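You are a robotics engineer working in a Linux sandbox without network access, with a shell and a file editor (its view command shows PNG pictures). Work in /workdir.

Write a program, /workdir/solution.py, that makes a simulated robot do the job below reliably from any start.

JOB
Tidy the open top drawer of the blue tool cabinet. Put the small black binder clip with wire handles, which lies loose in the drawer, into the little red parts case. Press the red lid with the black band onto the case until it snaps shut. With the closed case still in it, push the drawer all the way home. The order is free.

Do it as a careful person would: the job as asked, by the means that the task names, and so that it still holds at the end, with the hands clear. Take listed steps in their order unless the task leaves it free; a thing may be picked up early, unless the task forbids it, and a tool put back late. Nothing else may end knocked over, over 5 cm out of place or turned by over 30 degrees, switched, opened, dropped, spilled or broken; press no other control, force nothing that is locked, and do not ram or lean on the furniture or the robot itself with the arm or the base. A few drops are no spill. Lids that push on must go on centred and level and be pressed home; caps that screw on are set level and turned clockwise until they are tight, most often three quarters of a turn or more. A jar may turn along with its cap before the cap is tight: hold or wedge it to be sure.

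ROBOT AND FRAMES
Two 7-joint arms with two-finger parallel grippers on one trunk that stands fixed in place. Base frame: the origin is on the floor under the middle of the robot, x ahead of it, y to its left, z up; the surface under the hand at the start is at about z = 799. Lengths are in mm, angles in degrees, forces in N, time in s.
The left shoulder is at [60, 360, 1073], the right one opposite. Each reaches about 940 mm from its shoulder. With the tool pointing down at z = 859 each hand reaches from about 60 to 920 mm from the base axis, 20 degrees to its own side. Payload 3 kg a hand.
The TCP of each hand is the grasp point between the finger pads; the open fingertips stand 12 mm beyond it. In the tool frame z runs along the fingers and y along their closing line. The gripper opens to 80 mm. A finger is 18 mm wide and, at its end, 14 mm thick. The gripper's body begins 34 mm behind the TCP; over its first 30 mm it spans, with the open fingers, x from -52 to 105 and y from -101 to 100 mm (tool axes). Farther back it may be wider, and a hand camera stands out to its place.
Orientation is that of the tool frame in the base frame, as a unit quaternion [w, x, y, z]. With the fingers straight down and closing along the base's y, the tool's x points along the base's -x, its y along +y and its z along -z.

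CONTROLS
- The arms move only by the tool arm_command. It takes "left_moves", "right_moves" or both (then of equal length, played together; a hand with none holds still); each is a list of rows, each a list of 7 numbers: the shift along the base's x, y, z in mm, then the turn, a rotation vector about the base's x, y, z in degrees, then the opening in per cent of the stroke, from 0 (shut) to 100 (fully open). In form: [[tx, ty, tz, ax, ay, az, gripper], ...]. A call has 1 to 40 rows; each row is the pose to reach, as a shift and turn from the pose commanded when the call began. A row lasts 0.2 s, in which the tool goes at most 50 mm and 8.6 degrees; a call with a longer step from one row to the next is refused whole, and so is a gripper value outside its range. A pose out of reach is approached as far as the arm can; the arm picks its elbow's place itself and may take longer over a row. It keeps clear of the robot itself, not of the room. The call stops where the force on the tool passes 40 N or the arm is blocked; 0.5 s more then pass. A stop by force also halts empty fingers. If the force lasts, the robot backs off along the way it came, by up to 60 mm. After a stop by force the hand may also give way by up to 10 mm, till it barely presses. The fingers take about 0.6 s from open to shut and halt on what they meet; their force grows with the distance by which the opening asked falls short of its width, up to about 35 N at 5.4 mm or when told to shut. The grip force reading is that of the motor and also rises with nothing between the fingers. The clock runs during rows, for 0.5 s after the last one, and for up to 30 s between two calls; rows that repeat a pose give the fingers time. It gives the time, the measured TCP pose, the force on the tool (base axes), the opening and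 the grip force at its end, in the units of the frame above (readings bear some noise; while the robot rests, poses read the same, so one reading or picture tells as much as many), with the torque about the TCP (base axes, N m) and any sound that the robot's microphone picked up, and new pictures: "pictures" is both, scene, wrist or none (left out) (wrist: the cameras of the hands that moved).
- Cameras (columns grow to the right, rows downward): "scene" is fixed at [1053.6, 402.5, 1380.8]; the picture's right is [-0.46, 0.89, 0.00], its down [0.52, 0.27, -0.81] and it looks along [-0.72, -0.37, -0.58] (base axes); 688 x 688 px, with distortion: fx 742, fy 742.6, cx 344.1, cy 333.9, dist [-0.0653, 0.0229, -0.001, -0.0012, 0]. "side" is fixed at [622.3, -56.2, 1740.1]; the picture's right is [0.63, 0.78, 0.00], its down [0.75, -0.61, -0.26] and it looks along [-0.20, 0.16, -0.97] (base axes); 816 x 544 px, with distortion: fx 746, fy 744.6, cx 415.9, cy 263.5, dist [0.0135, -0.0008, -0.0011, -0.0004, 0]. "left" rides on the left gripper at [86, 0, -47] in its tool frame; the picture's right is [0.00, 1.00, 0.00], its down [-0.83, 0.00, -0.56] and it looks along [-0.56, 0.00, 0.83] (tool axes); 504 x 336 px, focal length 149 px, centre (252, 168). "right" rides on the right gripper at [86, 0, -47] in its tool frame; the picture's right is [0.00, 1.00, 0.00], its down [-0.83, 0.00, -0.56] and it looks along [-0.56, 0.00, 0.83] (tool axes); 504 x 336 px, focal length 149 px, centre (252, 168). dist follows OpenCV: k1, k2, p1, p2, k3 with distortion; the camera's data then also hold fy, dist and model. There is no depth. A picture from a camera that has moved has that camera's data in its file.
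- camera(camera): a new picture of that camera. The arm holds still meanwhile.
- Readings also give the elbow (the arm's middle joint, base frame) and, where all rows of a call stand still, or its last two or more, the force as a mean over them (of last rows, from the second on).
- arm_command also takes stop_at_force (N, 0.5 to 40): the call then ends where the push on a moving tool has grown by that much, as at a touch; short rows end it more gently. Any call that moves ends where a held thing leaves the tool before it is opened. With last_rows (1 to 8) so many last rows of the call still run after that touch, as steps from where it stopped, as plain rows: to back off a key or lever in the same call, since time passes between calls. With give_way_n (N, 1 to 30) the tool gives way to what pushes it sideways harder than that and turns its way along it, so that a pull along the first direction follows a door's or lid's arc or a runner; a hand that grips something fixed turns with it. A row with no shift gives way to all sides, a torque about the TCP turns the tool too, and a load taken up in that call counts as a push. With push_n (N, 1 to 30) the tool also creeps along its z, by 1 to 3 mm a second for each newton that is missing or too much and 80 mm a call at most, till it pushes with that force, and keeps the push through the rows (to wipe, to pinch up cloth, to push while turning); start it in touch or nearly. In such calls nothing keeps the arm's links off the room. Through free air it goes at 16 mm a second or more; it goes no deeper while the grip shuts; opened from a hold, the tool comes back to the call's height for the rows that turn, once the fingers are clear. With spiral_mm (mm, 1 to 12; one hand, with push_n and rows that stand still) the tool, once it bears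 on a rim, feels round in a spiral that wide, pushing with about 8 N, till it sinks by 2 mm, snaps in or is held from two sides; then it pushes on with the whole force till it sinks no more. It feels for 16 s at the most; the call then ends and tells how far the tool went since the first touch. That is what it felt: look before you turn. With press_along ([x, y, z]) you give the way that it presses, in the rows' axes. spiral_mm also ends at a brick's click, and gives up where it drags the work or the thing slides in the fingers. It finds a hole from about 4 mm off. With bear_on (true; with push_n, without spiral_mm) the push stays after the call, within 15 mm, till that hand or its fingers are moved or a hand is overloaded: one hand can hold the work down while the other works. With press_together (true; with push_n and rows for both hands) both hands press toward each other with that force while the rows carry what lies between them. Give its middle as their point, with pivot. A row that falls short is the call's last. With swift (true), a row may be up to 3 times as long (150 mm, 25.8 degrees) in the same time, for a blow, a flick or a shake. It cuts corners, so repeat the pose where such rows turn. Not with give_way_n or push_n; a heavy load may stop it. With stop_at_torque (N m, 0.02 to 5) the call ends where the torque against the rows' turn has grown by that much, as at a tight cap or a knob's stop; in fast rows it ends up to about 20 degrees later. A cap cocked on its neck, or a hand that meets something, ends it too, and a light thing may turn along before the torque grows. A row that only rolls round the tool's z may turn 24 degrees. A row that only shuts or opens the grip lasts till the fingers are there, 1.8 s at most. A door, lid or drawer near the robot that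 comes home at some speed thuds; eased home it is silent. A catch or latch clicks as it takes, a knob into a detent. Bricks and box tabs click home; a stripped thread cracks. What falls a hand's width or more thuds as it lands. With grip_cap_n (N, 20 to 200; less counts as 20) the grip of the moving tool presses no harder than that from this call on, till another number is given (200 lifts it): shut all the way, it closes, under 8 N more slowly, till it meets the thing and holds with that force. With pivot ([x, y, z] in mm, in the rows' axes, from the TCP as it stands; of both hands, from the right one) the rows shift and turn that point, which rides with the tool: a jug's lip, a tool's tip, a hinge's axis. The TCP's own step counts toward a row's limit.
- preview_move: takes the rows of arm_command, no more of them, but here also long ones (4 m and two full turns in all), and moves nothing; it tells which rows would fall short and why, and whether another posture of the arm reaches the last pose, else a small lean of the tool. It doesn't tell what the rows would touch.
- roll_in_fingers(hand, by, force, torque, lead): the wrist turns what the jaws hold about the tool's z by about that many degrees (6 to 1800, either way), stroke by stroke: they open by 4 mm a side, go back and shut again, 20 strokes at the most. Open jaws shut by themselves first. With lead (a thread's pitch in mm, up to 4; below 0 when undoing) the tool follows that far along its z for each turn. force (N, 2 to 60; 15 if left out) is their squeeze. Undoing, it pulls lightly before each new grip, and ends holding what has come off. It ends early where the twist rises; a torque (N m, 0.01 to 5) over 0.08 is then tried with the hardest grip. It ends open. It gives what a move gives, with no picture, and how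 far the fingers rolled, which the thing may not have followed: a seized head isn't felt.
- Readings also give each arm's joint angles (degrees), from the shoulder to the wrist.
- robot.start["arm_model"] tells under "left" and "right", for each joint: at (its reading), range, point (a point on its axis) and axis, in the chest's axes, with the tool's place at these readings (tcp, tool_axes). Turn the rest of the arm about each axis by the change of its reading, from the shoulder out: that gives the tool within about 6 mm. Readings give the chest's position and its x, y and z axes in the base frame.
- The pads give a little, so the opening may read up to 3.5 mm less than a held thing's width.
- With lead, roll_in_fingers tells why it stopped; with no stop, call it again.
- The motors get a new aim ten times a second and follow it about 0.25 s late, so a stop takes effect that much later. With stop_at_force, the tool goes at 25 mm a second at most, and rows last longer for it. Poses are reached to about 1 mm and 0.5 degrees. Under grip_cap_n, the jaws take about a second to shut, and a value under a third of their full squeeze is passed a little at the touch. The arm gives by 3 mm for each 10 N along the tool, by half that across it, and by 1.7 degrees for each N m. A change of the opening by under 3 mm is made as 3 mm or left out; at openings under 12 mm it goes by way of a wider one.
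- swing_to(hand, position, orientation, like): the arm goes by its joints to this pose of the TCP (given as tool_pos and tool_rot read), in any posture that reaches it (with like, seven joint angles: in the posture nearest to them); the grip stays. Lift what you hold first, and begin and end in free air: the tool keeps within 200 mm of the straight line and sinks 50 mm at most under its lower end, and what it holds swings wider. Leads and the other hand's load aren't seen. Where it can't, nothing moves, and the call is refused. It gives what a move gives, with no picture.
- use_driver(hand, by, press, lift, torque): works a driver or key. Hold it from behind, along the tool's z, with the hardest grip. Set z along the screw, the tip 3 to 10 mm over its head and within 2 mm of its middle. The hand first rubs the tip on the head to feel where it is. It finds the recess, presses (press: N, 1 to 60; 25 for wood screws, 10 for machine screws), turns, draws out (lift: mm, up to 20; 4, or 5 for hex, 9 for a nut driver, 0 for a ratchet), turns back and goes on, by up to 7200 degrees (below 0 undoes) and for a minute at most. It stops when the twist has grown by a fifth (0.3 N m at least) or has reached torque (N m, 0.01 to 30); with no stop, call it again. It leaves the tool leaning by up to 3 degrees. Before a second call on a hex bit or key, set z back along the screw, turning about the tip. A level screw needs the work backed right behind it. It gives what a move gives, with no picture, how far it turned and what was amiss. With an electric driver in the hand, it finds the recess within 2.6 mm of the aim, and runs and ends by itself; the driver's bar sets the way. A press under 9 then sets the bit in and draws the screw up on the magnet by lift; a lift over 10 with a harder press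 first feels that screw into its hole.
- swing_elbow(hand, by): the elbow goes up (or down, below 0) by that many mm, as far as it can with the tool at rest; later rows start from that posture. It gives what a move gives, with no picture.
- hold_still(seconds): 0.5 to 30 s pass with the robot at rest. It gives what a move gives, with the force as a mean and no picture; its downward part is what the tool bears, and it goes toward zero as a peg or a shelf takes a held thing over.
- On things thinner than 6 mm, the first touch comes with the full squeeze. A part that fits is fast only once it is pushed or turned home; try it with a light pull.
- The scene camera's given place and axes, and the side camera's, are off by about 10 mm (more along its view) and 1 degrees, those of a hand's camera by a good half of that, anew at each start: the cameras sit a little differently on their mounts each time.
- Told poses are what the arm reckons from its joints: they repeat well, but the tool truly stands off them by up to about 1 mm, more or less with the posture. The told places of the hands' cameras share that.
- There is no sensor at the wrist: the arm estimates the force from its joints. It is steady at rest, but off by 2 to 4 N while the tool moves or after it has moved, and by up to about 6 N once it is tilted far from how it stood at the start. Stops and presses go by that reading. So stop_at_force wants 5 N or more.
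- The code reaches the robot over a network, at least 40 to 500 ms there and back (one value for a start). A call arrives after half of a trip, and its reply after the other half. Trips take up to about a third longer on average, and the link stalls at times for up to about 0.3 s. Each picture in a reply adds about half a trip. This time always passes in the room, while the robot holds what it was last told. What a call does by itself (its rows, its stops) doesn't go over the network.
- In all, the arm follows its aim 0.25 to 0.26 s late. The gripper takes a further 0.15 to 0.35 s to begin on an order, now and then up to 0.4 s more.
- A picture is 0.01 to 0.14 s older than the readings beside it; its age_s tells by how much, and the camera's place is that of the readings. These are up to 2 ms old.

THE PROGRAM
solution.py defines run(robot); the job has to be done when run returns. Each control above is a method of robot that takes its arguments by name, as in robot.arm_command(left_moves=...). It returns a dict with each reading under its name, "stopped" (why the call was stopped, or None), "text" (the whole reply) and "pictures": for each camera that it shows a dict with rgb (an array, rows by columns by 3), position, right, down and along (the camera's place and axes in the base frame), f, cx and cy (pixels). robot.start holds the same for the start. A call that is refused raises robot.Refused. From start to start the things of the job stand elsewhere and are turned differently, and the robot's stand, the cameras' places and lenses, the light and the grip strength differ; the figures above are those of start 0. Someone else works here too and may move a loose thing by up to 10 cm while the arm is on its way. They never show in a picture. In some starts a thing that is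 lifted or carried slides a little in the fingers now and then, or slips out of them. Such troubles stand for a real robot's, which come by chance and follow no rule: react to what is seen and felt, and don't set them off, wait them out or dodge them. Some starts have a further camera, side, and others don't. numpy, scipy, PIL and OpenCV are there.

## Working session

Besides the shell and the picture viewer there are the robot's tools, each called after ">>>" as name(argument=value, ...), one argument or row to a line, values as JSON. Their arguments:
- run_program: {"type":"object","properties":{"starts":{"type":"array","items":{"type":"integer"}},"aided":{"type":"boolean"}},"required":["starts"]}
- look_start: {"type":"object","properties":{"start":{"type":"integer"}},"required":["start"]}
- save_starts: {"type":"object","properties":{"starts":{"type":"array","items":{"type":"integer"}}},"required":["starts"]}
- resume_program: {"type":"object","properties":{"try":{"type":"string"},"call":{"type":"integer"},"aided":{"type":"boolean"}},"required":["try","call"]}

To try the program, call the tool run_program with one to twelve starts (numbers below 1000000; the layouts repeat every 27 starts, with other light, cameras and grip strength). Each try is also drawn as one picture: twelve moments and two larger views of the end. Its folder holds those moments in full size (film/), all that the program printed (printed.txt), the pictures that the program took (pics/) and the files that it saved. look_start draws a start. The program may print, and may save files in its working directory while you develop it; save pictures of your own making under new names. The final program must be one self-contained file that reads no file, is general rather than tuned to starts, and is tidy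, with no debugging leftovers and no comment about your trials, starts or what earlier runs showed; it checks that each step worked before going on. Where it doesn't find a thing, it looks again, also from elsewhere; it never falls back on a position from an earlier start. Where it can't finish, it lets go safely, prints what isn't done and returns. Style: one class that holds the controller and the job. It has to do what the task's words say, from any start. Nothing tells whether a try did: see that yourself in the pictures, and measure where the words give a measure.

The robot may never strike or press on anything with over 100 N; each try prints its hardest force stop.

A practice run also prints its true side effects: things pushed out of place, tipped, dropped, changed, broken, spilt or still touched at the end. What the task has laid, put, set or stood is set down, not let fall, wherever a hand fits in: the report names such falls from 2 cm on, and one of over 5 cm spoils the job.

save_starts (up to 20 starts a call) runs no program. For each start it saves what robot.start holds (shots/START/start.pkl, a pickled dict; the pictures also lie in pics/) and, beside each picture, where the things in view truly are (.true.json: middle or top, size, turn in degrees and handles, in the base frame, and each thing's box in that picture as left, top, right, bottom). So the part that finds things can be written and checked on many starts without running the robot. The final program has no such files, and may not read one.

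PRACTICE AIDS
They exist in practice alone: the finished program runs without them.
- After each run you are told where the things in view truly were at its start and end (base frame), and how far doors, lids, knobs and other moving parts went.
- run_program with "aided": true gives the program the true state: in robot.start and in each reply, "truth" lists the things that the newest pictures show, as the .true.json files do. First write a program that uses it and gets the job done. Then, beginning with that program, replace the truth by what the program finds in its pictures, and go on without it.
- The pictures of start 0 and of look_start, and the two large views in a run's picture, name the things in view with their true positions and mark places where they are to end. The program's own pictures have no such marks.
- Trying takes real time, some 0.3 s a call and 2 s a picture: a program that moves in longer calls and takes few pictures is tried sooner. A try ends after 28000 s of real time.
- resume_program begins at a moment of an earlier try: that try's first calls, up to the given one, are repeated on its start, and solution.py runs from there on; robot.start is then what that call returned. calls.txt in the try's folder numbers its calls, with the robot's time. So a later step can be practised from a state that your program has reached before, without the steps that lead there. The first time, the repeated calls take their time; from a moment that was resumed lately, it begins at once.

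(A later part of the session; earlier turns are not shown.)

```bash
cd /workdir && cat dev/part_0_head.py dev/part_1_robot.py
```

```text
"""Put the binder clip into the parts case, snap the lid on and shut the drawer.

Lengths are in mm, angles in degrees. A hand pose is (x, y, z, yaw, pitch, roll) in the base
frame, with the fingers straight down at zero pitch and roll; a thing's place is (x, y, z, yaw)
of the middle of its foot. The drawer frame has its origin under the middle of the drawer's
inner front wall, u running toward the cabinet and v to the left.
"""
from collections import Counter
from contextlib import contextmanager, suppress
from itertools import compress, islice, product
from operator import itemgetter
from types import SimpleNamespace

import cv2
import numpy as np
from scipy import ndimage
from scipy.cluster.hierarchy import fclusterdata
from scipy.optimize import least_squares
from scipy.spatial.transform import Rotation


class DrawerTidier:
    GOALS = {"clip": "putting the clip into the case", "lid": "snapping the lid shut",
             "case": "leaving the shut case in its place", "drawer": "pushing the drawer home"}

    HANDS = ("left", "right")
    SIDE = {"left": 1, "right": -1}
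    OTHER = {"left": "right", "right": "left"}
    CAMERAS = ("left", "right", "scene", "side")

    # The furniture, as boxes (low corner, high corner). The cabinet's u counts from its face.
    FLOOR = 799.0
    HALF_WIDTH = 300.5
    DEPTH = 397.0
    WIDEST = 352.0  # the u of the cabinet's face with the drawer just short of its end stop
    DRAWER = {
        "floor": ((0, -303, 780), (400, 303, FLOOR)),
        "front wall": ((-17, -316, 783), (0, 316, 901)),
        "back wall": ((DEPTH, -303, 780), (400, 303, 901)),
        "left wall": ((0, HALF_WIDTH, 780), (400, 303, 901)),
        "right wall": ((0, -303, 780), (400, -HALF_WIDTH, 901)),
        "panel": ((-17, -315, 901), (-2, 315, 930.5)),
        "handle": ((-51.5, -291, 902), (-18, 291, 927.5)),
    }
    CABINET = {
        "rail": ((0, -339.5, 933), (450, 339.5, 971)),
        "left side": ((0, 316, 0), (450, 339.5, 933)),
        "right side": ((0, -339.5, 0), (450, -316, 933)),
        "lower drawers": ((-34, -316, 0), (450, 316, 780)),
        "oven base": ((0, -250, 971), (500, 250, 1080)),
        "oven door": ((-10, -255, 1080), (500, 255, 1600)),
        "oven dial": ((-26, -184, 1008), (0, -136, 1056)),
        "oven handle": ((-74, -219, 1190), (-10, -191, 1440)),
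    }

    # The loose things. The clip's wire handles point along its +y.
    SIZE = {"case": (90.0, 50.0, 40.0), "lid": (92.0, 52.0, 13.5), "clip": (32.0, 53.0, 17.0)}
    # Their outlines, as (half length, half width, foot, top, rounding, 1 for red or -1 for black).
    SHAPES = {"case": [(45.2, 25.4, 0, 41.6, 4.2, 1)], "lid": [(46.1, 26, 0, 11, 5, 1), (14.8, 26, 10.8, 12.8, 0.5, -1)]}
    RIM = 40.0  # the height of the lid's foot on the case
    LID_TOP = 11.0
    JOLT = 8.0  # how far loose things slide on as the drawer shuts itself
    CLIP_BODY_Y = -18.0
    # A quarter of the clip, as lines (start, end, outward way): the spine, the knee and the lip
    # across it, the rim of its open side, and a wire handle.
    CLIP_LINES = (((0, -25.3, 7.6), (15, -25.3, 7.6), (0, -0.7, 0.7)), ((0, -9, 7), (15, -9, 7), (0, 0.3, 1)),
                  ((0, -5, 1), (9, -5, 1), (0, 1, 0)), ((16.3, -24, 7.4), (16.3, -9, 6), (0.7, 0, 0.7)),
                  ((16.3, -25.3, 0), (16.3, -25.3, 7), (0.7, -0.7, 0)), ((13, -5.5, 1), (7, -1.5, 1), (0, 1, 0)),
                  ((5.3, 1, 0.5), (7, 22, 0.5), (1, 0, 0)), ((0, 26, 0.5), (4.5, 26, 0.5), (0, 1, 0)))
    # The ways in which the clip can rest, as turns about its x and y.
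    STANCES = {"lying": (-7, 0), "standing": (90, 0), "side": (0, 90)}
    # For each of them, where the fingertips take the clip and how wide it is there.
    CLIP_GRIPS = {"lying": ((0, CLIP_BODY_Y, 3), 32), "standing": ((0, 0, 41), 14), "side": ((0, CLIP_BODY_Y, 12), 15)}

    # Mixes of red, green and blue that bring out the edges of things.
    RED, BLUE, LIGHT = (1, -0.55, 0), (-1, 0, 1), (0.3, 0.3, 0)
    # The scores from which a thing counts as seen.
    SURE = {"case": 0.55, "lid": 0.55, "clip": 0.2}
    EDGE_SCORE = 0.06  # what the lid's or the case's own edges add to the score of a clip on them
    # Where the left hand looks over the drawer from, as (v, z, yaw, pitch); the right one mirrors it.
    VIEWPOINTS = ((130, 1010, 0, 20), (200, 930, 80, 15), (40, 930, 60, 10), (110, 930, -80, 15), (0, 990, -50, 0))

    # The robot.
    HAND_CAMERA = (86, 0, -47)
    TIP = 12.0
    FINGER_HALF_WIDTH = 9.0
    FINGER_THICKNESS = 14.0
    STROKE = 80.0
    JOINT_STEPS = (36, 16, 36, 16, 16, 16, 16)  # the most that each joint may turn between two checked poses
    PARKING = ((270, 540, 1130), (200, 620, 1130), (330, 450, 1130), (300, 520, 1270))  # for the left hand
    LEANS = (0, 15, 30, 44, 58, -15, -24, -30)
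    MARGIN = 4.0
    TRAVEL_MARGIN = 8.0
    ARM_MARGIN = 8.0
    # How far a fixed camera and a hand camera may sit off their told place and axes.
    MOUNT_SPREAD = ((8, 8, 14, 0.8, 0.8, 0.8), (4, 4, 5, 0.5, 0.5, 0.5))

    def __init__(self, robot):
        self.robot = robot
        self.reading = robot.start
        self.sounds = []
        chest = np.array(robot.start["chest position"])
        self.arms = {}
        for hand in self.HANDS:
            model = {key: np.array(value, float) for key, value in robot.start["arm_model"][hand].items()}
            model["point"] += chest
            model["tcp"] += chest
            self.arms[hand] = SimpleNamespace(**model, pose=np.zeros(6), parked=False, load=None,
                                              opening=self.gap(hand))
            self.arms[hand].pose = self.measured(hand)
        self.mounts = {name: np.zeros(6) for name in self.CAMERAS}
        self.drawer = np.zeros(4)
        self.face = 0.0
        self.marks = np.zeros((0, 3))
        self.things = {}
        self.doubted = {}
        self.size = dict(self.SIZE)
        self.stance = "lying"
        self.held = None
        self.touched = False
        self.lifted = False
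        self.jammed = False
        self.snapped = False
        self.case_home = None
        self.draws = 0
        self.chance = np.random.default_rng(0)
        self.done = dict.fromkeys(self.GOALS, False)

    # ------------------------------------------------------------------ geometry

    @staticmethod
    def wrap(angle, period=360.0):
        return (angle + period / 2) % period - period / 2

    @staticmethod
    def angle(first, second):
        return np.degrees(np.arctan2(np.linalg.norm(np.cross(first, second)), np.dot(first, second)))

    @staticmethod
    def turned(points, yaw):
        """Points turned about the vertical."""
        cos, sin = np.cos(np.radians(yaw)), np.sin(np.radians(yaw))
        x, y, z = np.moveaxis(np.asarray(points, float), -1, 0)
        return np.stack(np.broadcast_arrays(cos * x - sin * y, sin * x + cos * y, z), -1)

    def from_frame(self, place, points):
        place = np.asarray(place, float)
        return self.turned(points, place[..., 3]) + place[..., :3]

    def into_frame(self, place, points):
        return self.turned(np.asarray(points, float) - place[:3], -place[3])

    @staticmethod
    def tool_axes(poses):
        angles = np.asarray(poses, float)[..., [3, 5, 4]]
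        return Rotation.from_euler("ZXY", angles, degrees=True).as_matrix() * [-1, 1, -1]

    @staticmethod
    def raised(pose, height):
        return pose + [0, 0, height, 0, 0, 0]

    def outline(self, name):
        length, width, height = self.size[name]
        return (-length / 2, -width / 2, 0), (length / 2, width / 2, height)

    def clip_lines(self, stance, step=5.0):
        """The clip's lines as (points, direction, outward way), about the middle of its foot."""
        turn = Rotation.from_euler("xy", self.STANCES[stance], degrees=True).as_matrix()
        lines = np.vstack([np.array(self.CLIP_LINES) * (x, 1, z) for x in (1, -1) for z in (1, -1)]) @ turn.T
        ends = lines[:, :2].reshape(-1, 3)
        lines[:, :2] -= np.r_[(ends.min(0) + ends.max(0))[:2] / 2, ends[:, 2].min()]
        counts = np.ceil(np.linalg.norm(lines[:, 1] - lines[:, 0], axis=1) / step)
        return [(start + np.outer((np.arange(count) + 0.5) / count, end - start), end - start, outward)
                for (start, end, outward), count in zip(lines, counts)]

    def furniture(self):
        """The drawer's and the cabinet's boxes as name: (frame, low corner, high corner)."""
        cabinet = np.r_[self.from_frame(self.drawer, (self.face, 0, 0)), self.drawer[3]]
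        boxes = {name: (self.drawer, *box) for name, box in self.DRAWER.items()}
        return boxes | {name: (cabinet, *box) for name, box in self.CABINET.items()}

    def obstacles(self):
        return self.furniture() | {name: (place, *self.outline(name)) for name, place in self.things.items()}

    def distance(self, points, box):
        """Signed distance of points from a box."""
        frame, low, high = box
        local = self.into_frame(frame, points)
        beyond = np.maximum(low - local, local - high)
        return np.linalg.norm(np.maximum(beyond, 0), axis=-1) + np.minimum(beyond.max(-1), 0)

    # ------------------------------------------------------------------ the robot's shape

    def finger_balls(self, opening, side):
        """Balls (x, y, z, radius) in the tool frame that outline one finger."""
        levels = ((10, 14), (2, 14), (-6, 16), (-14, 21), (-22, 25), (-32, 28))
        return np.array([(x, side * (opening / 2 + y), z, 2)
                         for z, thickness in levels for x in (-7, 7) for y in (2, thickness - 2)])

    @staticmethod
    def hand_parts():
        """Balls in the tool frame that outline the palm, its block, the camera and the flange."""
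        across, upward = np.linspace(-97, 96, 14), np.linspace(-41, -120, 7)
        palm = [(x * (1 + (-41 - z) / 120), y, z, 6) for x in (-14, 14) for y in across for z in upward
                if y in across[[0, -1]] or z in upward[[0, 3, -1]]]
        block = [(-48, y, z, 5) for y in (-14, 0, 14) for z in (-48, -63, -78)]
        camera = [(x, y, z, 5) for y in (-9, 9) for x, z in ((92, -48), (105, -57), (97, -71), (83, -62))]
        stalk = [(x, 0, z, 8) for x, z in ((72, -70), (58, -78), (44, -86))]
        flange = [(0, 0, z, r) for z, r in ((-100, 36), (-130, 46), (-165, 47), (-200, 48), (-225, 47))]
        flange += [(34 * np.cos(angle), 34 * np.sin(angle), -254, 15) for angle in np.arange(10) * np.pi / 5]
        return [np.array(part, float) for part in (palm, block, camera + stalk, flange)]

    def chain(self, hand, joints):
        """Joint points, joint axes, TCP and tool axes at these joint angles."""
        arm = self.arms[hand]
        steps = Rotation.from_rotvec(arm.axis * (joints - arm.at)[:, None], degrees=True).as_matrix()
        turn, shift = np.eye(3), np.zeros(3)
        points, axes = np.empty((7, 3)), np.empty((7, 3))
        for i, step in enumerate(steps):
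            points[i], axes[i] = turn @ arm.point[i] + shift, turn @ arm.axis[i]
            turn = turn @ step
            shift = points[i] - turn @ arm.point[i]
        return points, axes, turn @ arm.tcp + shift, turn @ arm.tool_axes.T

    def arm_balls(self, hand, joints):
        """Balls in the base frame that outline the arm from the shoulder to the wrist."""
        points, axes, tcp, tool = self.chain(hand, joints)
        shoulder, upper, elbow, wrist = points[1:5]
        back, aside = axes[4] * np.sign(axes[4] @ (elbow - wrist)), -self.SIDE[hand] * axes[5]
        head = tcp - 207 * tool[:, 2]
        balls = [(shoulder + share * (upper - shoulder), 68) for share in (0.25, 0.5, 0.75)]
        balls += [(elbow + out * axes[3], 62) for out in (-55, 0, 55)]
        balls += [(wrist + far * back + out * aside, radius) for far, out, radius in (
            (300, 0, 62), (250, 0, 62), (200, 20, 60), (150, 65, 38), (105, 85, 38), (60, 90, 42),
            (0, 85, 52), (0, 40, 52), (0, -5, 52))]
        balls += [((wrist + head) / 2 + 15 * aside, 52), (head + 25 * aside, 46)]
        return np.array([(*centre, radius) for centre, radius in balls])

    def follow(self, hand, joints, poses):
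        """The joint angles that the arm passes along the poses; None if it cannot follow them."""
        low, high = self.arms[hand].range.T + [[8], [-8]]
        low[3] = 40
        slack = np.array([0, 1, 0, 1, 1, 1, 1])
        low, high = np.minimum(low, joints - slack), np.maximum(high, joints + slack)

        def solve(matrix):
            step = np.degrees(matrix.T @ np.linalg.solve(matrix @ matrix.T + 1e-5 * np.eye(6), error))
            return step, (joints + step >= low) & (joints + step <= high)

        track = []
        for pose, goal in zip(poses, self.tool_axes(poses)):
            points, axes, tcp, tool = self.chain(hand, joints)
            error = np.r_[(pose[:3] - tcp) / 1000, np.cross(tool.T, goal.T).sum(0) / 2]
            jacobian = np.r_[np.cross(axes, (tcp - points) / 1000).T, axes.T]
            step, within = solve(jacobian)
            if within.sum() == 6 and within[0] != within[2]:  # a shoulder joint at its stop leaves its share to the others
                step, within = solve(jacobian * within)
            if (abs(step) > self.JOINT_STEPS).any() or not within.all():
                return None
            joints = joints + step
            track.append(joints)
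        return track

    def room_around(self, balls, boxes):
        """For each set of balls, the least distance from the boxes."""
        room = np.full(balls.shape[:-2], 999.0)
        corners = np.array(list(product(*zip(balls.min((0, 1))[:3], balls.max((0, 1))[:3]))))
        for box in boxes:
            local = self.into_frame(box[0], corners)
            if (local.min(0) - box[2]).max() < 100 and (box[1] - local.max(0)).max() < 100:
                room = np.minimum(room, (self.distance(balls[..., :3], box) - balls[..., 3]).min(-1))
        return room

    def hand_room(self, poses, opening, touch=(), load=None, boxes=None):
        """Free room round the hand at each pose; fingers and load may meet the boxes named in touch."""
        poses = np.atleast_2d(poses)
        boxes = boxes or self.obstacles()
        axes = self.tool_axes(poses)

        def placed(balls):
            centres = balls[:, :3] @ axes.transpose(0, 2, 1) + poses[:, None, :3]
            return np.dstack([centres, np.broadcast_to(balls[:, 3], centres.shape[:2])])

        tips = [self.finger_balls(opening, side) for side in (-1, 1)] + ([] if load is None else [load])
        others = [box for name, box in boxes.items() if name not in touch]
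        return np.minimum(self.room_around(placed(np.vstack(self.hand_parts())), boxes.values()),
                          self.room_around(placed(np.vstack(tips)), others))

    def arm_room(self, hand, track, boxes=None):
        balls = np.array([self.arm_balls(hand, joints) for joints in track])
        return self.room_around(balls, (boxes or self.obstacles()).values())

    # ------------------------------------------------------------------ planning

    @staticmethod
    def between(stops, step=15.0, turn=5.0):
        """Poses from the first stop on through the others, at most a step and a turn apart."""
        poses = []
        for start, end in zip(stops, stops[1:]):
            change = end - start
            count = np.ceil(max(np.linalg.norm(change[:3]) / step, np.linalg.norm(change[3:]) / turn, 1))
            poses += [start + change * i / count for i in range(1, int(count) + 1)]
        return np.array(poses)

    def detours(self, pose):
        """Ways out from a pose into the free air over the drawer, the shortest first."""
        u, v, z = self.into_frame(self.drawer, pose[:3])

        def inward(to_u, height, upright):
            spot = self.from_frame(self.drawer, (to_u, np.clip(v, -170, 170), max(z, height)))
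            return np.r_[spot, pose[3], pose[4:] * (1 - upright)]

        middle = self.face / 2
        back = pose - np.r_[70 * self.tool_axes(pose)[:, 2], 0, 0, 0]
        return [[], [inward(middle, 885, 1)], [self.raised(pose, max(985 - z, 30))], [back],
                [back, inward(middle, 940, 1)], [inward(middle - 40, 1010, 1)], [inward(20, 1060, 0.5)],
                [np.r_[self.from_frame(self.drawer, (u - 90, v, max(z, 1010))), pose[3:]]]]

    def route(self, hand, goal, opening, load=None, onward=()):
        """Stops that bring the hand to the goal clear of everything, such that it can go onward."""
        start, joints = self.arms[hand].pose, self.joints(hand)
        boxes = self.obstacles()
        direct = self.follow(hand, joints, self.between([start, goal, *onward]))
        if direct is not None and self.arm_room(hand, direct[-1:])[0] < 0:
            return None
        need = min(self.TRAVEL_MARGIN, self.hand_room([start, goal], opening, load=load).min() - 1)
        arm_need = min(self.ARM_MARGIN, self.arm_room(hand, [joints])[0] - 1)

        def clear(*stops):
            if len(stops) < 2:
                return True
            return self.hand_room(self.between(stops), opening, load=load, boxes=boxes).min() >= need

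        if direct is not None and clear(start, goal) and self.arm_room(hand, direct).min() >= arm_need:
            return [goal]
        outs = [way for way in self.detours(start) if clear(start, *way)]
        ins = [way[::-1] for way in self.detours(goal) if clear(goal, *way)]
        routes = [[start, *out, *back, goal] for out, back in product(outs, ins)][1:]
        routes.sort(key=lambda stops: np.linalg.norm(np.diff(stops, axis=0)[:, :3], axis=1).sum())
        for stops in islice((stops for stops in routes if clear(*stops)), 2 if direct is None else 6):
            track = self.follow(hand, joints, self.between([*stops, *onward]))
            if track is not None and self.arm_room(hand, track, boxes).min() >= arm_need:
                return stops[1:]
        return None

    def aimed(self, hand, pose):
        """The pose with the yaw that the wrist can reach, and a measure of how awkward it is."""
        head, shoulder = pose[:3] - 207 * self.tool_axes(pose)[:, 2], self.arms[hand].point[1]
        reach = head - shoulder
        bearing = np.degrees(np.arctan2(reach[1], reach[0]))
        twist = self.wrap(pose[3] - bearing + 45)
        stretch = np.linalg.norm(reach)
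        awkward = max(abs(twist) - 120, 0) * 0.6 + max(stretch - 680, 300 - stretch, 0) * 0.25
        if abs(twist) > 168 or stretch > 800 or np.linalg.norm(head - shoulder * (1, -1, 1)) < 280:
            awkward = np.inf
        return np.r_[pose[:3], bearing - 45 + twist, pose[4:]], awkward

    def plans(self, options, touch=(), hands=HANDS, load=None, rise=0.0, tries=30):
        """Feasible plans for the options, the best first.

        An option has a pose, an opening and a cost, and may have poses to go onward through. Its
        plan adds the hand, the hover pose that lies rise away from it and the route to there.
        """
        unmoved = {name: box for name, box in self.obstacles().items() if name not in touch or name == "floor"}
        ranked = []
        for opening in {option.opening for option in options}:
            group = [option for option in options if option.opening == opening]
            poses = np.array([option.pose for option in group])
            rooms = self.hand_room(poses, opening, touch, load)
            going = (rooms >= self.MARGIN) & [hasattr(option, "onward") for option in group]
            if going.any():
                ends = poses[going] + [option.onward[-1] for option in compress(group, going)]
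                rooms[going] = np.minimum(rooms[going], self.hand_room(ends, opening, touch, load, unmoved))
            for option, room in zip(group, rooms):
                for hand in hands if room >= self.MARGIN else ():
                    pose, awkward = self.aimed(hand, option.pose)
                    arm = self.arms[hand]
                    cost = (option.cost + awkward + 2.0 * max(16 - room, 0) + 10 * arm.parked
                            + 0.02 * abs(pose[3] - arm.pose[3]))
                    if np.isfinite(cost):
                        ranked.append((cost, hand, pose, option))
        for cost, hand, pose, option in sorted(ranked, key=itemgetter(0))[:tries]:
            onward = [pose + change for change in getattr(option, "onward", ())]
            if onward and self.hand_room(self.between([pose, *onward], step=8), option.opening, touch, load,
                                         unmoved).min() < self.MARGIN - 0.5:
                continue
            for way in (np.array([0, 0, 1.0]), -self.tool_axes(pose)[:, 2]):
                hover = pose + np.r_[way * rise / way[2], 0, 0, 0]
                path = self.between([hover, pose], step=8)
                if self.hand_room(path, option.opening, touch, load).min() >= self.MARGIN - 0.5:
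                    stops = self.route(hand, hover, option.opening, load, [pose, *onward])
                    if stops is not None:
                        yield SimpleNamespace(**vars(option) | dict(hand=hand, pose=pose, hover=hover, stops=stops,
                                                                    touch=touch))
                    break

    def best(self, options, **how):
        return next(self.plans(options, **how), None)

    # ------------------------------------------------------------------ moving

    def joints(self, hand):
        return np.array(self.reading[hand + "_joint angles"], float)

    def gap(self, hand):
        return self.reading[hand + "_grip_width"]

    def measured(self, hand):
        w, x, y, z = self.reading[hand + "_tool_rot"]
        turn = Rotation.from_matrix(Rotation.from_quat([x, y, z, w]).as_matrix() * [-1, 1, -1])
        yaw, roll, pitch = turn.as_euler("ZXY", degrees=True)
        known = self.arms[hand].pose[3]
        return np.r_[self.reading[hand + "_tool_pos"], known + self.wrap(yaw - known), pitch, roll]

    def note(self, reading):
        self.reading = reading
        self.sounds += [line for line in reading["text"].splitlines() if line.startswith("heard")]

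    def heard(self, sound):
        return any(sound in line for line in self.sounds)

    def slide(self, hand, goal, step=40.0, rest=0, **limits):
        """Move straight to the goal. Tells whether the move ran to its end."""
        arm = self.arms[hand]
        poses = self.between([arm.pose, goal], step, turn=7.0)
        poses = np.vstack([poses] + [goal] * rest)
        for first in range(0, len(poses), 24):
            part = poses[first:first + 24]
            turns = Rotation.from_matrix(self.tool_axes(part) @ self.tool_axes(arm.pose).T)
            grip = np.full(len(part), np.clip(100 * arm.opening / self.STROKE, 0, 100))
            rows = np.c_[part[:, :3] - arm.pose[:3], turns.as_rotvec(degrees=True), grip]
            self.note(self.robot.arm_command(**{hand + "_moves": rows.tolist()}, **limits))
            arm.pose, arm.parked = part[-1], False
            if self.reading["stopped"]:
                arm.pose = self.measured(hand)
                return False
        return True

    def move(self, hand, goal, step=40.0, **limits):
        """Move straight through free air; anything in the way is a setback."""
        if not self.slide(hand, goal, step, **limits):
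            raise RuntimeError(f"the {hand} hand was stopped: {self.reading['stopped']}")
        error = self.measured(hand) - goal
        if np.linalg.norm(error[:3]) > 6 or abs(error[3:]).max() > 3:
            self.arms[hand].pose = self.measured(hand)
            raise RuntimeError(f"the {hand} hand fell short of its goal")

    def travel(self, hand, stops):
        """Pass through planned stops, slowly where there is little room."""
        arm = self.arms[hand]
        for goal in stops:
            if abs(goal - arm.pose).max() > 0.3:
                room = self.hand_room(self.between([arm.pose, goal]), arm.opening, load=arm.load).min()
                self.move(hand, goal, np.clip(room, 15, 20 if arm.load is not None else 40))

    def set_grip(self, hand, opening, **limits):
        arm = self.arms[hand]
        if arm.opening != opening:
            arm.opening = opening
            self.slide(hand, arm.pose, rest=2, **limits)

    def park(self, hand):
        """Take the hand out of the way, to its own side of the robot, and leave its elbow high."""
        side = self.SIDE[hand]
        if self.arms[hand].parked:
            return
        for (x, y, z), turn in product(self.PARKING, (0, -60, 60)):
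            goal = np.array([x, side * y, z, side * 30 - 20 + turn, 0, 0], float)
            stops = self.route(hand, goal, self.arms[hand].opening)
            if stops is not None:
                self.travel(hand, stops)
                if abs(self.joints(hand)[2]) > 20:
                    self.note(self.robot.swing_elbow(hand=hand, by=200))
                self.arms[hand].parked = True
                return
        raise RuntimeError(f"no clear way to park the {hand} hand")

    def approach(self, plan):
        """Bring the plan's hand to its hover pose, with the other hand out of the way."""
        self.park(self.OTHER[plan.hand])
        if self.arms[plan.hand].load is None:
            self.arms[plan.hand].opening = plan.opening
        self.travel(plan.hand, plan.stops)
```

```bash
cd /workdir && cat dev/part_3_job.py | sed -n 1,400p
```

```text
    # ------------------------------------------------------------------ ways to take hold

    def tip_pose(self, point, yaw, pitch):
        """Pose whose pads flank the point, with the lowest corner of the fingertips at its height."""
        sin, cos = np.sin(np.radians(pitch)), np.cos(np.radians(pitch))
        back = self.turned((6 * sin, 0, self.TIP * cos + self.FINGER_HALF_WIDTH * abs(sin)), yaw)
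        return np.r_[point + back, yaw, pitch, 0]

    @staticmethod
    def lean_cost(pitch):
        return 0.5 * pitch if pitch > 0 else -0.8 * pitch

    def grips(self, name, place):
        """Options for gripping a thing, with the width that the jaws should then read."""
        if name == "clip":
            spot, width = self.CLIP_GRIPS[self.stance]
            spots = [(spot, 90 + skew, width, width + 26, abs(skew)) for skew in (0, -15, 15)]
            pitches = (0, 10, 20, 30, -10, -20)
        elif name == "lid":
            spots = [((0, 0, 3), 0, 52, opening, cost) for opening, cost in ((76, 0), (66, 10))]
            pitches = (0, 10, 20, -10)
        else:
            spots = [((x, 0, 22), 0, 50, 70, abs(x) / 3) for x in (0, -25, 25)]
            if not self.done["lid"]:
                spots += [((x, 0, 27), 90, 3, 22, 15) for x in (-43.5, 43.5)]
                spots += [((x, y, 27), 0, 3, 20, 25) for x in (0, -22, 22) for y in (-23.5, 23.5)]
            pitches = (0, 15, 30, 42, -15, -25)
        return [SimpleNamespace(pose=self.tip_pose(self.from_frame(place, spot), place[3] + yaw + flip, pitch),
                                opening=opening, width=width, cost=cost + self.lean_cost(pitch))
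                for (spot, yaw, width, opening, cost), flip, pitch in product(spots, (0, 180), pitches)]

    def load_balls(self, name, place, pose):
        """Balls in the tool frame that outline a thing at its place, held with this pose."""
        low, high = self.outline(name)
        points = np.array(list(product(*map(np.linspace, low, high, (5, 4, 2)))))
        return np.c_[(self.from_frame(place, points) - pose[:3]) @ self.tool_axes(pose), np.zeros(len(points))]

    def carried(self, pose, place, to):
        """The pose that takes a thing, held with the given pose, from its place to another."""
        return np.r_[self.from_frame(to, self.into_frame(place, pose[:3])), pose[3] + to[3] - place[3], pose[4:]]

    def deliveries(self, name, grip, place, case):
        """Options for bringing the clip or the lid, held as in grip, to the mouth of the case."""
        if name == "lid":
            poses = [self.carried(grip.pose, place, case + (0, 0, self.RIM, flip)) for flip in (0, 180)]
        else:
            ahead = np.sign(self.into_frame(grip.pose[:4], place[:3])[0])
            spot = (ahead * (self.CLIP_BODY_Y - 3), 0, self.RIM + 2.5)
            poses = [self.tip_pose(self.from_frame(case + (0, 0, 0, flip), spot), case[3] + flip, grip.pose[4])
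                     for flip in (0, 180)]
        return [SimpleNamespace(pose=pose, opening=grip.width + 12, cost=0) for pose in poses]

    def plan_delivery(self, name, grip, place):
        with self.supposing(name, None):
            return self.best(self.deliveries(name, grip, place, self.things["case"]), touch=("case",),
                             hands=(grip.hand,), load=self.load_balls(name, place, grip.pose), rise=28)

    def plan_grips(self, name, hands=HANDS):
        place, boxes = self.things[name], self.obstacles()
        support = min(boxes.keys() - {name}, key=lambda other: self.distance(place[:3], boxes[other]))
        return self.plans(self.grips(name, place), touch=(name, support), hands=hands, rise=65)

    def plan_transfer(self, name):
        """A grip on the clip or the lid from which it can also be brought to the case."""
        place = self.things[name]
        for grip in islice(self.plan_grips(name), 10):
            if self.plan_delivery(name, grip, place):
                return grip
        return None

    # ------------------------------------------------------------------ handling

    def close_in(self, name, plan):
        """Come down over a thing in two stages, looking at it. Gives the pose for where it lies now."""
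        planned = self.things[name]
        self.approach(plan)
        pose = plan.pose
        for share in (1.0, 0.45):
            self.travel(plan.hand, [pose + share * (plan.hover - plan.pose)])
            place = self.confirm(name, self.look(plan.hand))
            place[3] = planned[3] + self.wrap(place[3] - planned[3], 360 if name == "clip" else 180)
            pose = self.carried(plan.pose, planned, place)
            if abs(place - planned).max() > 12 or self.hand_room(pose, plan.opening, plan.touch)[0] < self.MARGIN - 2:
                self.travel(plan.hand, [plan.hover])
                raise RuntimeError(f"the {name} does not lie where it was expected")
        self.set_grip(plan.hand, plan.opening)
        self.touched |= name == "clip"
        return pose

    def pick_up(self, name, grip, lift):
        """Grip a thing and lift it. Gives the place that it was taken from."""
        hand = grip.hand
        way = grip.hover - grip.pose
        grip.pose = self.close_in(name, grip)
        place = self.things.pop(name)
        if self.slide(hand, grip.pose, stop_at_force=8):
            self.set_grip(hand, 0)
        if not -4 < self.gap(hand) - grip.width < 3 or self.gap(hand) < 0.7:
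            self.set_grip(hand, grip.opening)
            self.move(hand, grip.pose + way, 15)
            raise RuntimeError(f"the {name} was not gripped properly")
        self.held = (name, grip, place)
        self.lifted |= name == "clip"
        self.arms[hand].load = self.load_balls(name, place, grip.pose)
        self.move(hand, grip.pose + way * lift / way[2], 12)
        self.check_load(name, grip)
        return place

    def check_load(self, name, grip):
        if abs(self.gap(grip.hand) - grip.width) > 4 or self.gap(grip.hand) < 0.7:
            raise RuntimeError(f"the {name} has slipped out of the fingers")

    def let_go(self, hand, opening, way):
        self.set_grip(hand, opening)
        if self.gap(hand) < opening - 8:
            self.set_grip(hand, max(self.gap(hand) - 4, 0))
        self.arms[hand].load = None
        self.move(hand, self.arms[hand].pose + way, 15)

    def put_down(self, name, grip, place, room=4):
        """Set a held thing down where it was taken from, or on the nearest floor with this much room."""
        shifts = self.turned(list(product(range(-120, 121, 30), range(-120, 121, 30), [0])), self.drawer[3])
        places = np.array([np.r_[place[:2] + shift[:2], self.FLOOR, place[3]] for shift in shifts])
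        free = self.room_for(name, places) > room
        plan = self.plan_set_down(name, grip, place, places[free], np.linalg.norm(shifts[free], axis=1))
        if plan is None:
            raise RuntimeError(f"there is no way to put the {name} down")
        self.set_down(plan)

    def plan_set_down(self, name, grip, start, places, costs):
        options = [SimpleNamespace(pose=self.carried(grip.pose, start, place), opening=grip.opening, cost=cost)
                   for place, cost in zip(places, costs)]
        with self.supposing(name, None):
            return self.best(options, touch=("floor",), hands=(grip.hand,),
                             load=self.load_balls(name, start, grip.pose), rise=22)

    def set_down(self, plan):
        self.approach(plan)
        self.slide(plan.hand, plan.pose, stop_at_force=6)
        self.let_go(plan.hand, plan.opening, (plan.hover - plan.pose) * 2.5)

    def plan_peek(self, plan):
        """A stop beside a plan's hover pose, from where the load does not hide what lies under it."""
        shifts = [np.r_[self.turned(shift, plan.pose[3]), 0, 0, 0]
                  for shift in ((65, 0, 6), (45, 40, 6), (45, -40, 6), (0, 60, 6), (0, -60, 6), (35, 0, 12))]
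        options = [SimpleNamespace(pose=plan.hover + shift, opening=plan.opening, cost=8 * rank,
                                   onward=[-shift, plan.pose - plan.hover - shift]) for rank, shift in enumerate(shifts)]
        return self.best(options, touch=plan.touch, hands=(plan.hand,), load=self.arms[plan.hand].load)

    def bring_to_case(self, name, grip, place):
        """Carry the held thing to near the case's mouth, following the case if it is moved. Gives plan and view."""
        for _ in range(3):
            planned = self.things["case"]
            plan = self.plan_delivery(name, grip, place)
            if plan is None:
                break
            self.approach(self.plan_peek(plan) or plan)
            self.check_load(name, grip)
            view = self.look(grip.hand)
            case = self.confirm("case", view)
            case[3] = planned[3] + self.wrap(case[3] - planned[3], 180)
            if abs(case - planned).max() < 5:
                plan.pose, plan.hover = (self.carried(pose, planned, case) for pose in (plan.pose, plan.hover))
                return plan, view
        raise RuntimeError(f"the case cannot be reached with the {name} in hand")

    def room_for(self, name, places):
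        """For each of a thing's possible places, its distance from the walls and the other things."""
        low, high = self.outline(name)
        points = np.array(list(product(np.linspace(low[0], high[0], 5), np.linspace(low[1], high[1], 4), [6])))
        points = self.from_frame(np.asarray(places)[:, None], points)
        boxes = [box for key, box in self.obstacles().items() if key not in (name, "floor")]
        return self.room_around(np.dstack([points, np.zeros(points.shape[:2])]), boxes)

    def free_shifts(self, name):
        """Shifts that would take a thing to open floor near the case, the best first."""
        place = self.things[name]
        case_v = self.into_frame(self.drawer, self.things["case"][:3])[1]
        goal = self.from_frame(self.drawer, (self.face / 2, np.clip(case_v, -150, 150), 0))
        now = min(self.room_for(name, [place])[0], 4)

        def demerit(shift):
            rooms = self.room_for(name, [place + np.r_[share * shift, 0] for share in np.linspace(0.1, 1, 10)])
            u, v, _ = self.into_frame(self.drawer, place[:3] + shift)
            cramped = max(abs(u - self.face / 2) - 35, 0) + max(abs(v) - 180, 0) + max(35 - rooms[-1], 0)
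            return (cramped + 0.25 * np.linalg.norm((place[:3] + shift - goal)[:2])
                    + 0.2 * np.linalg.norm(shift) + 20 * max(now - rooms.min(), 0))

        return sorted((self.turned((length, 0, 0), self.drawer[3] + bearing)
                       for length in (40, 70, 100, 130) for bearing in range(0, 360, 20)), key=demerit)[:16:2]

    def pinches(self, place):
        """Options for pinching the clip. Along its length the jaws halt early, or its wedge would shoot out."""
        points = np.vstack([points for points, *_ in self.clip_lines(self.stance, 2)])
        anchors = np.array([(0, 0, 34), (0, 0, 2)] if self.stance == "standing" else [(0, 19, 1.5), (0, -15, 1.5)])
        options = []
        for anchor, yaw in product(anchors, range(0, 360, 10)):
            local = self.turned(points - anchor, -yaw)
            span = local[abs(local[:, 0]) < 15, 1]
            point = anchor + self.turned((0, (span.min() + span.max()) / 2, 0), yaw)
            skew, across = abs(self.wrap(yaw, 90)), abs(self.wrap(yaw, 180)) > 45
            options += [SimpleNamespace(pose=self.tip_pose(self.from_frame(place, point), place[3] + yaw, pitch),
                                        opening=min(np.ceil(np.ptp(span) / 10) * 10 + 20, self.STROKE),
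                                        pinch=0 if across else np.ptp(span) - 6,
                                        cost=(skew if across else 35 + 2 * skew) + 0.6 * self.lean_cost(pitch))
                        for pitch in self.LEANS]
        return options

    def fingertips(self, point, cost):
        """Options for bringing the shut fingertips, or one open finger's tip, down to a point."""
        options = []
        for yaw, pitch, side in product(range(0, 360, 15), self.LEANS, (0, -1, 1)):
            pose = np.r_[point, self.drawer[3] + yaw, pitch, 0]
            tip = (-self.FINGER_HALF_WIDTH * np.sign(pitch), side * (self.STROKE + self.FINGER_THICKNESS) / 2, self.TIP)
            pose[:3] -= self.tool_axes(pose) @ tip
            options.append(SimpleNamespace(pose=pose, opening=self.STROKE * abs(side), pinch=None,
                                           cost=cost + 0.6 * self.lean_cost(pitch) + 12 * abs(side)))
        return options

    def presses(self, name, place):
        """Options for setting a fingertip on top of a thing that lies flat."""
        if name == "clip":
            spots = [((0, 14, 6), 0), ((0, 1, 8), 8), ((0, -12, 11), 18)]
            spots += [((side * x, y, z), cost) for side in (-1, 1)
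                      for x, y, z, cost in ((6, -14, 12, 30), (7, -1, 8, 30), (11, -4, 8, 70), (8, -21, 16, 70))]
        else:
            top = self.size[name][2]
            spots = [((x, y, top), abs(x) + abs(y)) for x, y in ((0, 0), (0, -10), (0, 10), (-24, 0), (24, 0))]
        return [option for spot, cost in spots for option in self.fingertips(self.from_frame(place, spot), 30 + cost)]

    def wipe(self, hand, shift):
        """Bear lightly on what lies under the fingertip and draw it along, until the tip slips off to the floor."""
        arm, bearing = self.arms[hand], dict(push_n=6, press_along=[0, 0, -1])
        floor = self.tip_pose(np.array([0, 0, self.FLOOR]), 0, arm.pose[4])[2]
        self.slide(hand, arm.pose, rest=6, **bearing)
        for goal in self.between([arm.pose, arm.pose + shift], step=25):
            if self.measured(hand)[2] < floor + 2.5 or not self.slide(hand, goal, 5, **bearing):
                break
        self.slide(hand, self.raised(arm.pose, 10))
        arm.pose = self.measured(hand)

    def plan_drag(self, name, options, shifts):
        """A plan for the first of the shifts that one of the options allows."""
        for shift in shifts:
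            for option in options:
                option.onward = [np.r_[shift, 0, 0, 0]]
            plan = self.best(options, touch=(name, "floor"), rise=65, tries=12)
            if plan is not None:
                return plan
        return None

    def drag(self, name, options, shifts):
        """Move a thing over the floor, pinched or under a fingertip. Tells whether there was a way to try."""
        plan = self.plan_drag(name, options, shifts)
        if plan is None:
            return False
        hand, arm, shift = plan.hand, self.arms[plan.hand], plan.onward[0]
        pose = self.close_in(name, plan)
        del self.things[name]
        if self.slide(hand, self.raised(pose, 12 if plan.pinch is None else 5), stop_at_force=8):
            self.slide(hand, self.raised(pose, -5), 2, stop_at_force=5)
            if plan.pinch is None:
                self.wipe(hand, shift)
            else:
                self.slide(hand, self.raised(arm.pose, 0.7))
                self.set_grip(hand, plan.pinch, grip_cap_n=20)
                if self.gap(hand) > 2:
                    self.slide(hand, self.raised(arm.pose + shift, 3), 10, stop_at_force=15)
                self.set_grip(hand, plan.opening, grip_cap_n=200)
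        self.withdraw(hand)
        return True

    def draw_out(self, name):
        """Draw the clip or the lid to open floor, in a new way each time."""
        place = self.things[name]
        options = self.pinches(place) if name == "clip" else []
        if name == "lid" or self.stance == "lying":
            options += self.presses(name, place)
        for option in options:
            option.cost += self.chance.uniform(0, min(15 * self.draws, 60))
        self.draws += 1
        if not self.drag(name, options, self.free_shifts(name)):
            if np.linalg.norm((self.things["case"] - place)[:2]) > 170:
                del self.things[name]
                raise RuntimeError(f"no hand can get at the {name}")
            self.shift_case(away_from=place)

    def slide_off(self, place):
        """Draw a lid that leans on something toward open floor, so that it comes to lie flat."""
        place[2] = self.FLOOR
        with self.supposing("lid", place):
            plan = self.plan_drag("lid", self.presses("lid", place), self.free_shifts("lid"))
        if plan is not None:
            self.approach(plan)
            self.set_grip(plan.hand, plan.opening)
            self.things.pop("case")
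            self.slide(plan.hand, plan.pose, 2, stop_at_force=5)
            self.wipe(plan.hand, plan.onward[0])
            self.withdraw(plan.hand)

    def lay_down(self):
        """Tip over a clip that stands on its spine or on its side; where it is cramped, draw it out first."""
        place = self.things["clip"]
        aim, thin = ((0, 0, 40), 90) if self.stance == "standing" else ((0, -15, 26), 0)
        options = []
        for skew, flip, behind in product((0, -25, 25, -50, 50), (0, 180), (32, 22)):
            way = self.turned((1, 0, 0), place[3] + thin + skew + flip)
            room = self.room_for("clip", [place + np.r_[45 * way, 0]])[0]
            cost = abs(skew) + 2 * max(50 - room, 0) + 2 * (32 - behind)
            for option in self.fingertips(self.from_frame(place, aim) - behind * way, cost):
                option.onward = [np.r_[(behind + 30) * way, 0, 0, 0]]
                options.append(option)
        plan = self.best(options, touch=("clip",), rise=45)
        if plan is None:
            self.draw_out("clip")
        elif plan.cost < 45 or not self.drag("clip", self.pinches(place), self.free_shifts("clip")):
            self.stroke("clip", plan)

    def sweep(self, side):
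        """Pass the fingertips closely over the case, from one end to its middle, to fell what sticks out."""
        case = self.things["case"]
        way = np.r_[self.turned((-72 * side, 0, 0), case[3]), 0, 0, 0]
        point = self.from_frame(case, (70 * side, 0, self.RIM + 4))
        plan = self.best([SimpleNamespace(pose=self.tip_pose(point, case[3] + yaw, pitch), opening=0, onward=[way],
                                          cost=yaw % 180 / 9 + self.lean_cost(pitch))
                          for yaw, pitch in product(range(0, 360, 45), (0, 15, -15))], touch=("case",), rise=35)
        if plan is not None:
            self.approach(plan)
            self.set_grip(plan.hand, 0)
            self.move(plan.hand, plan.pose, stop_at_force=8)
            self.slide(plan.hand, plan.pose + way, 6)
            self.withdraw(plan.hand, 35)

    def fish_out(self):
        """Take a clip that stands upright in the case by its wires, and set it on the floor."""
        self.jammed = True
        grip = next(self.plan_grips("clip"), None)
        if grip is None:
            del self.things["clip"]
            raise RuntimeError("the clip stands upright in the case")
        self.put_down("clip", grip, self.pick_up("clip", grip, 55), room=55)
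        self.jammed = False

    def stroke(self, name, plan):
        """Lower the fingertips beside or into a thing and move it along with them."""
        pose, way = self.close_in(name, plan), plan.onward[0]
        del self.things[name]
        if self.slide(plan.hand, pose, stop_at_force=8):
            self.slide(plan.hand, pose + way, 6)
            self.slide(plan.hand, self.arms[plan.hand].pose - 7 * way / np.linalg.norm(way))
        self.withdraw(plan.hand, 60)

    def withdraw(self, hand, height=55.0):
        """Lift the hand clear of the things on the floor, by the roomier of two ways."""
        arm = self.arms[hand]
        goals = [self.raised(arm.pose, height), arm.pose - np.r_[height * self.tool_axes(arm.pose)[:, 2], 0, 0, 0]]
        rooms = self.hand_room(goals, arm.opening, boxes=self.furniture())
        self.move(hand, goals[int(rooms[0] < min(rooms[1], self.MARGIN))], 15)

    def roomy_places(self, away_from):
        """Places for the case at which the lid can be put on, those nearest to its home first."""
        home = self.home_of_case()
        places = np.array([home + np.r_[self.turned((du, dv, 0), self.drawer[3]), turn] for du, dv, turn in product(
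            range(-168, 169, 12), range(-240, 241, 12), (0, -10, 10, -20, 20))])
        u, v, _ = self.into_frame(self.drawer, places[:, :3]).T
        cost = np.linalg.norm(places[:, :2] - home[:2], axis=1) + 1.2 * abs(places[:, 3] - home[3])
        inside = (abs(u - self.face / 2) < 105) & (abs(v) < 230)
        if away_from is not None:
            now = np.linalg.norm((self.things["case"] - away_from)[:2])
            inside &= np.linalg.norm((places - away_from)[:, :2], axis=1) > now + 60
        places = places[inside][np.argsort(cost[inside])]
        places = places[self.room_for("case", places) > 24]
        with self.supposing("clip", None):
            grips = [grip for hand in self.HANDS for grip in islice(self.plan_grips("lid", (hand,)), 2)]
        tried = []
        for place in places:
            if len(tried) < 25 and all(abs(place - other).max() > 18 for other in tried):
                hands = self.hands_with_room(place)
                tried += [place] if hands else []
                with self.supposing("case", place):
                    fits = any(self.plan_delivery("lid", grip, self.things["lid"]) for grip in grips if grip.hand in hands)
                if fits:
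                    yield place

    def hands_with_room(self, case):
        """The hands that would have ample room and reach over the case at this place."""
        top = self.from_frame(case, (0, 0, self.RIM + 3))
        poses = np.array([self.tip_pose(top, case[3] + flip, pitch) for flip in (0, 180) for pitch in (0, 10, 20, -10)])
        roomy = poses[self.hand_room(poses, 66, boxes=self.furniture()) > 12]
        return [hand for hand in self.HANDS if any(self.aimed(hand, pose)[1] < 20 for pose in roomy)]

    def carry_case(self, places, costs):
        """Set the case down at the cheapest of the places that a hand can bring it to. Tells whether there was one."""
        start = self.things["case"]
        places = [np.r_[place[:3], start[3] + self.wrap(place[3] - start[3], 180)] for place in places]
        plans = [(grip, self.plan_set_down("case", grip, start, places, costs))
                 for grip in islice(self.plan_grips("case"), 6 if places else 0)]
        grips = sorted(((grip.cost / 2 + plan.cost, grip) for grip, plan in plans if plan), key=itemgetter(0))
        if grips:
            grip = grips[0][1]
```

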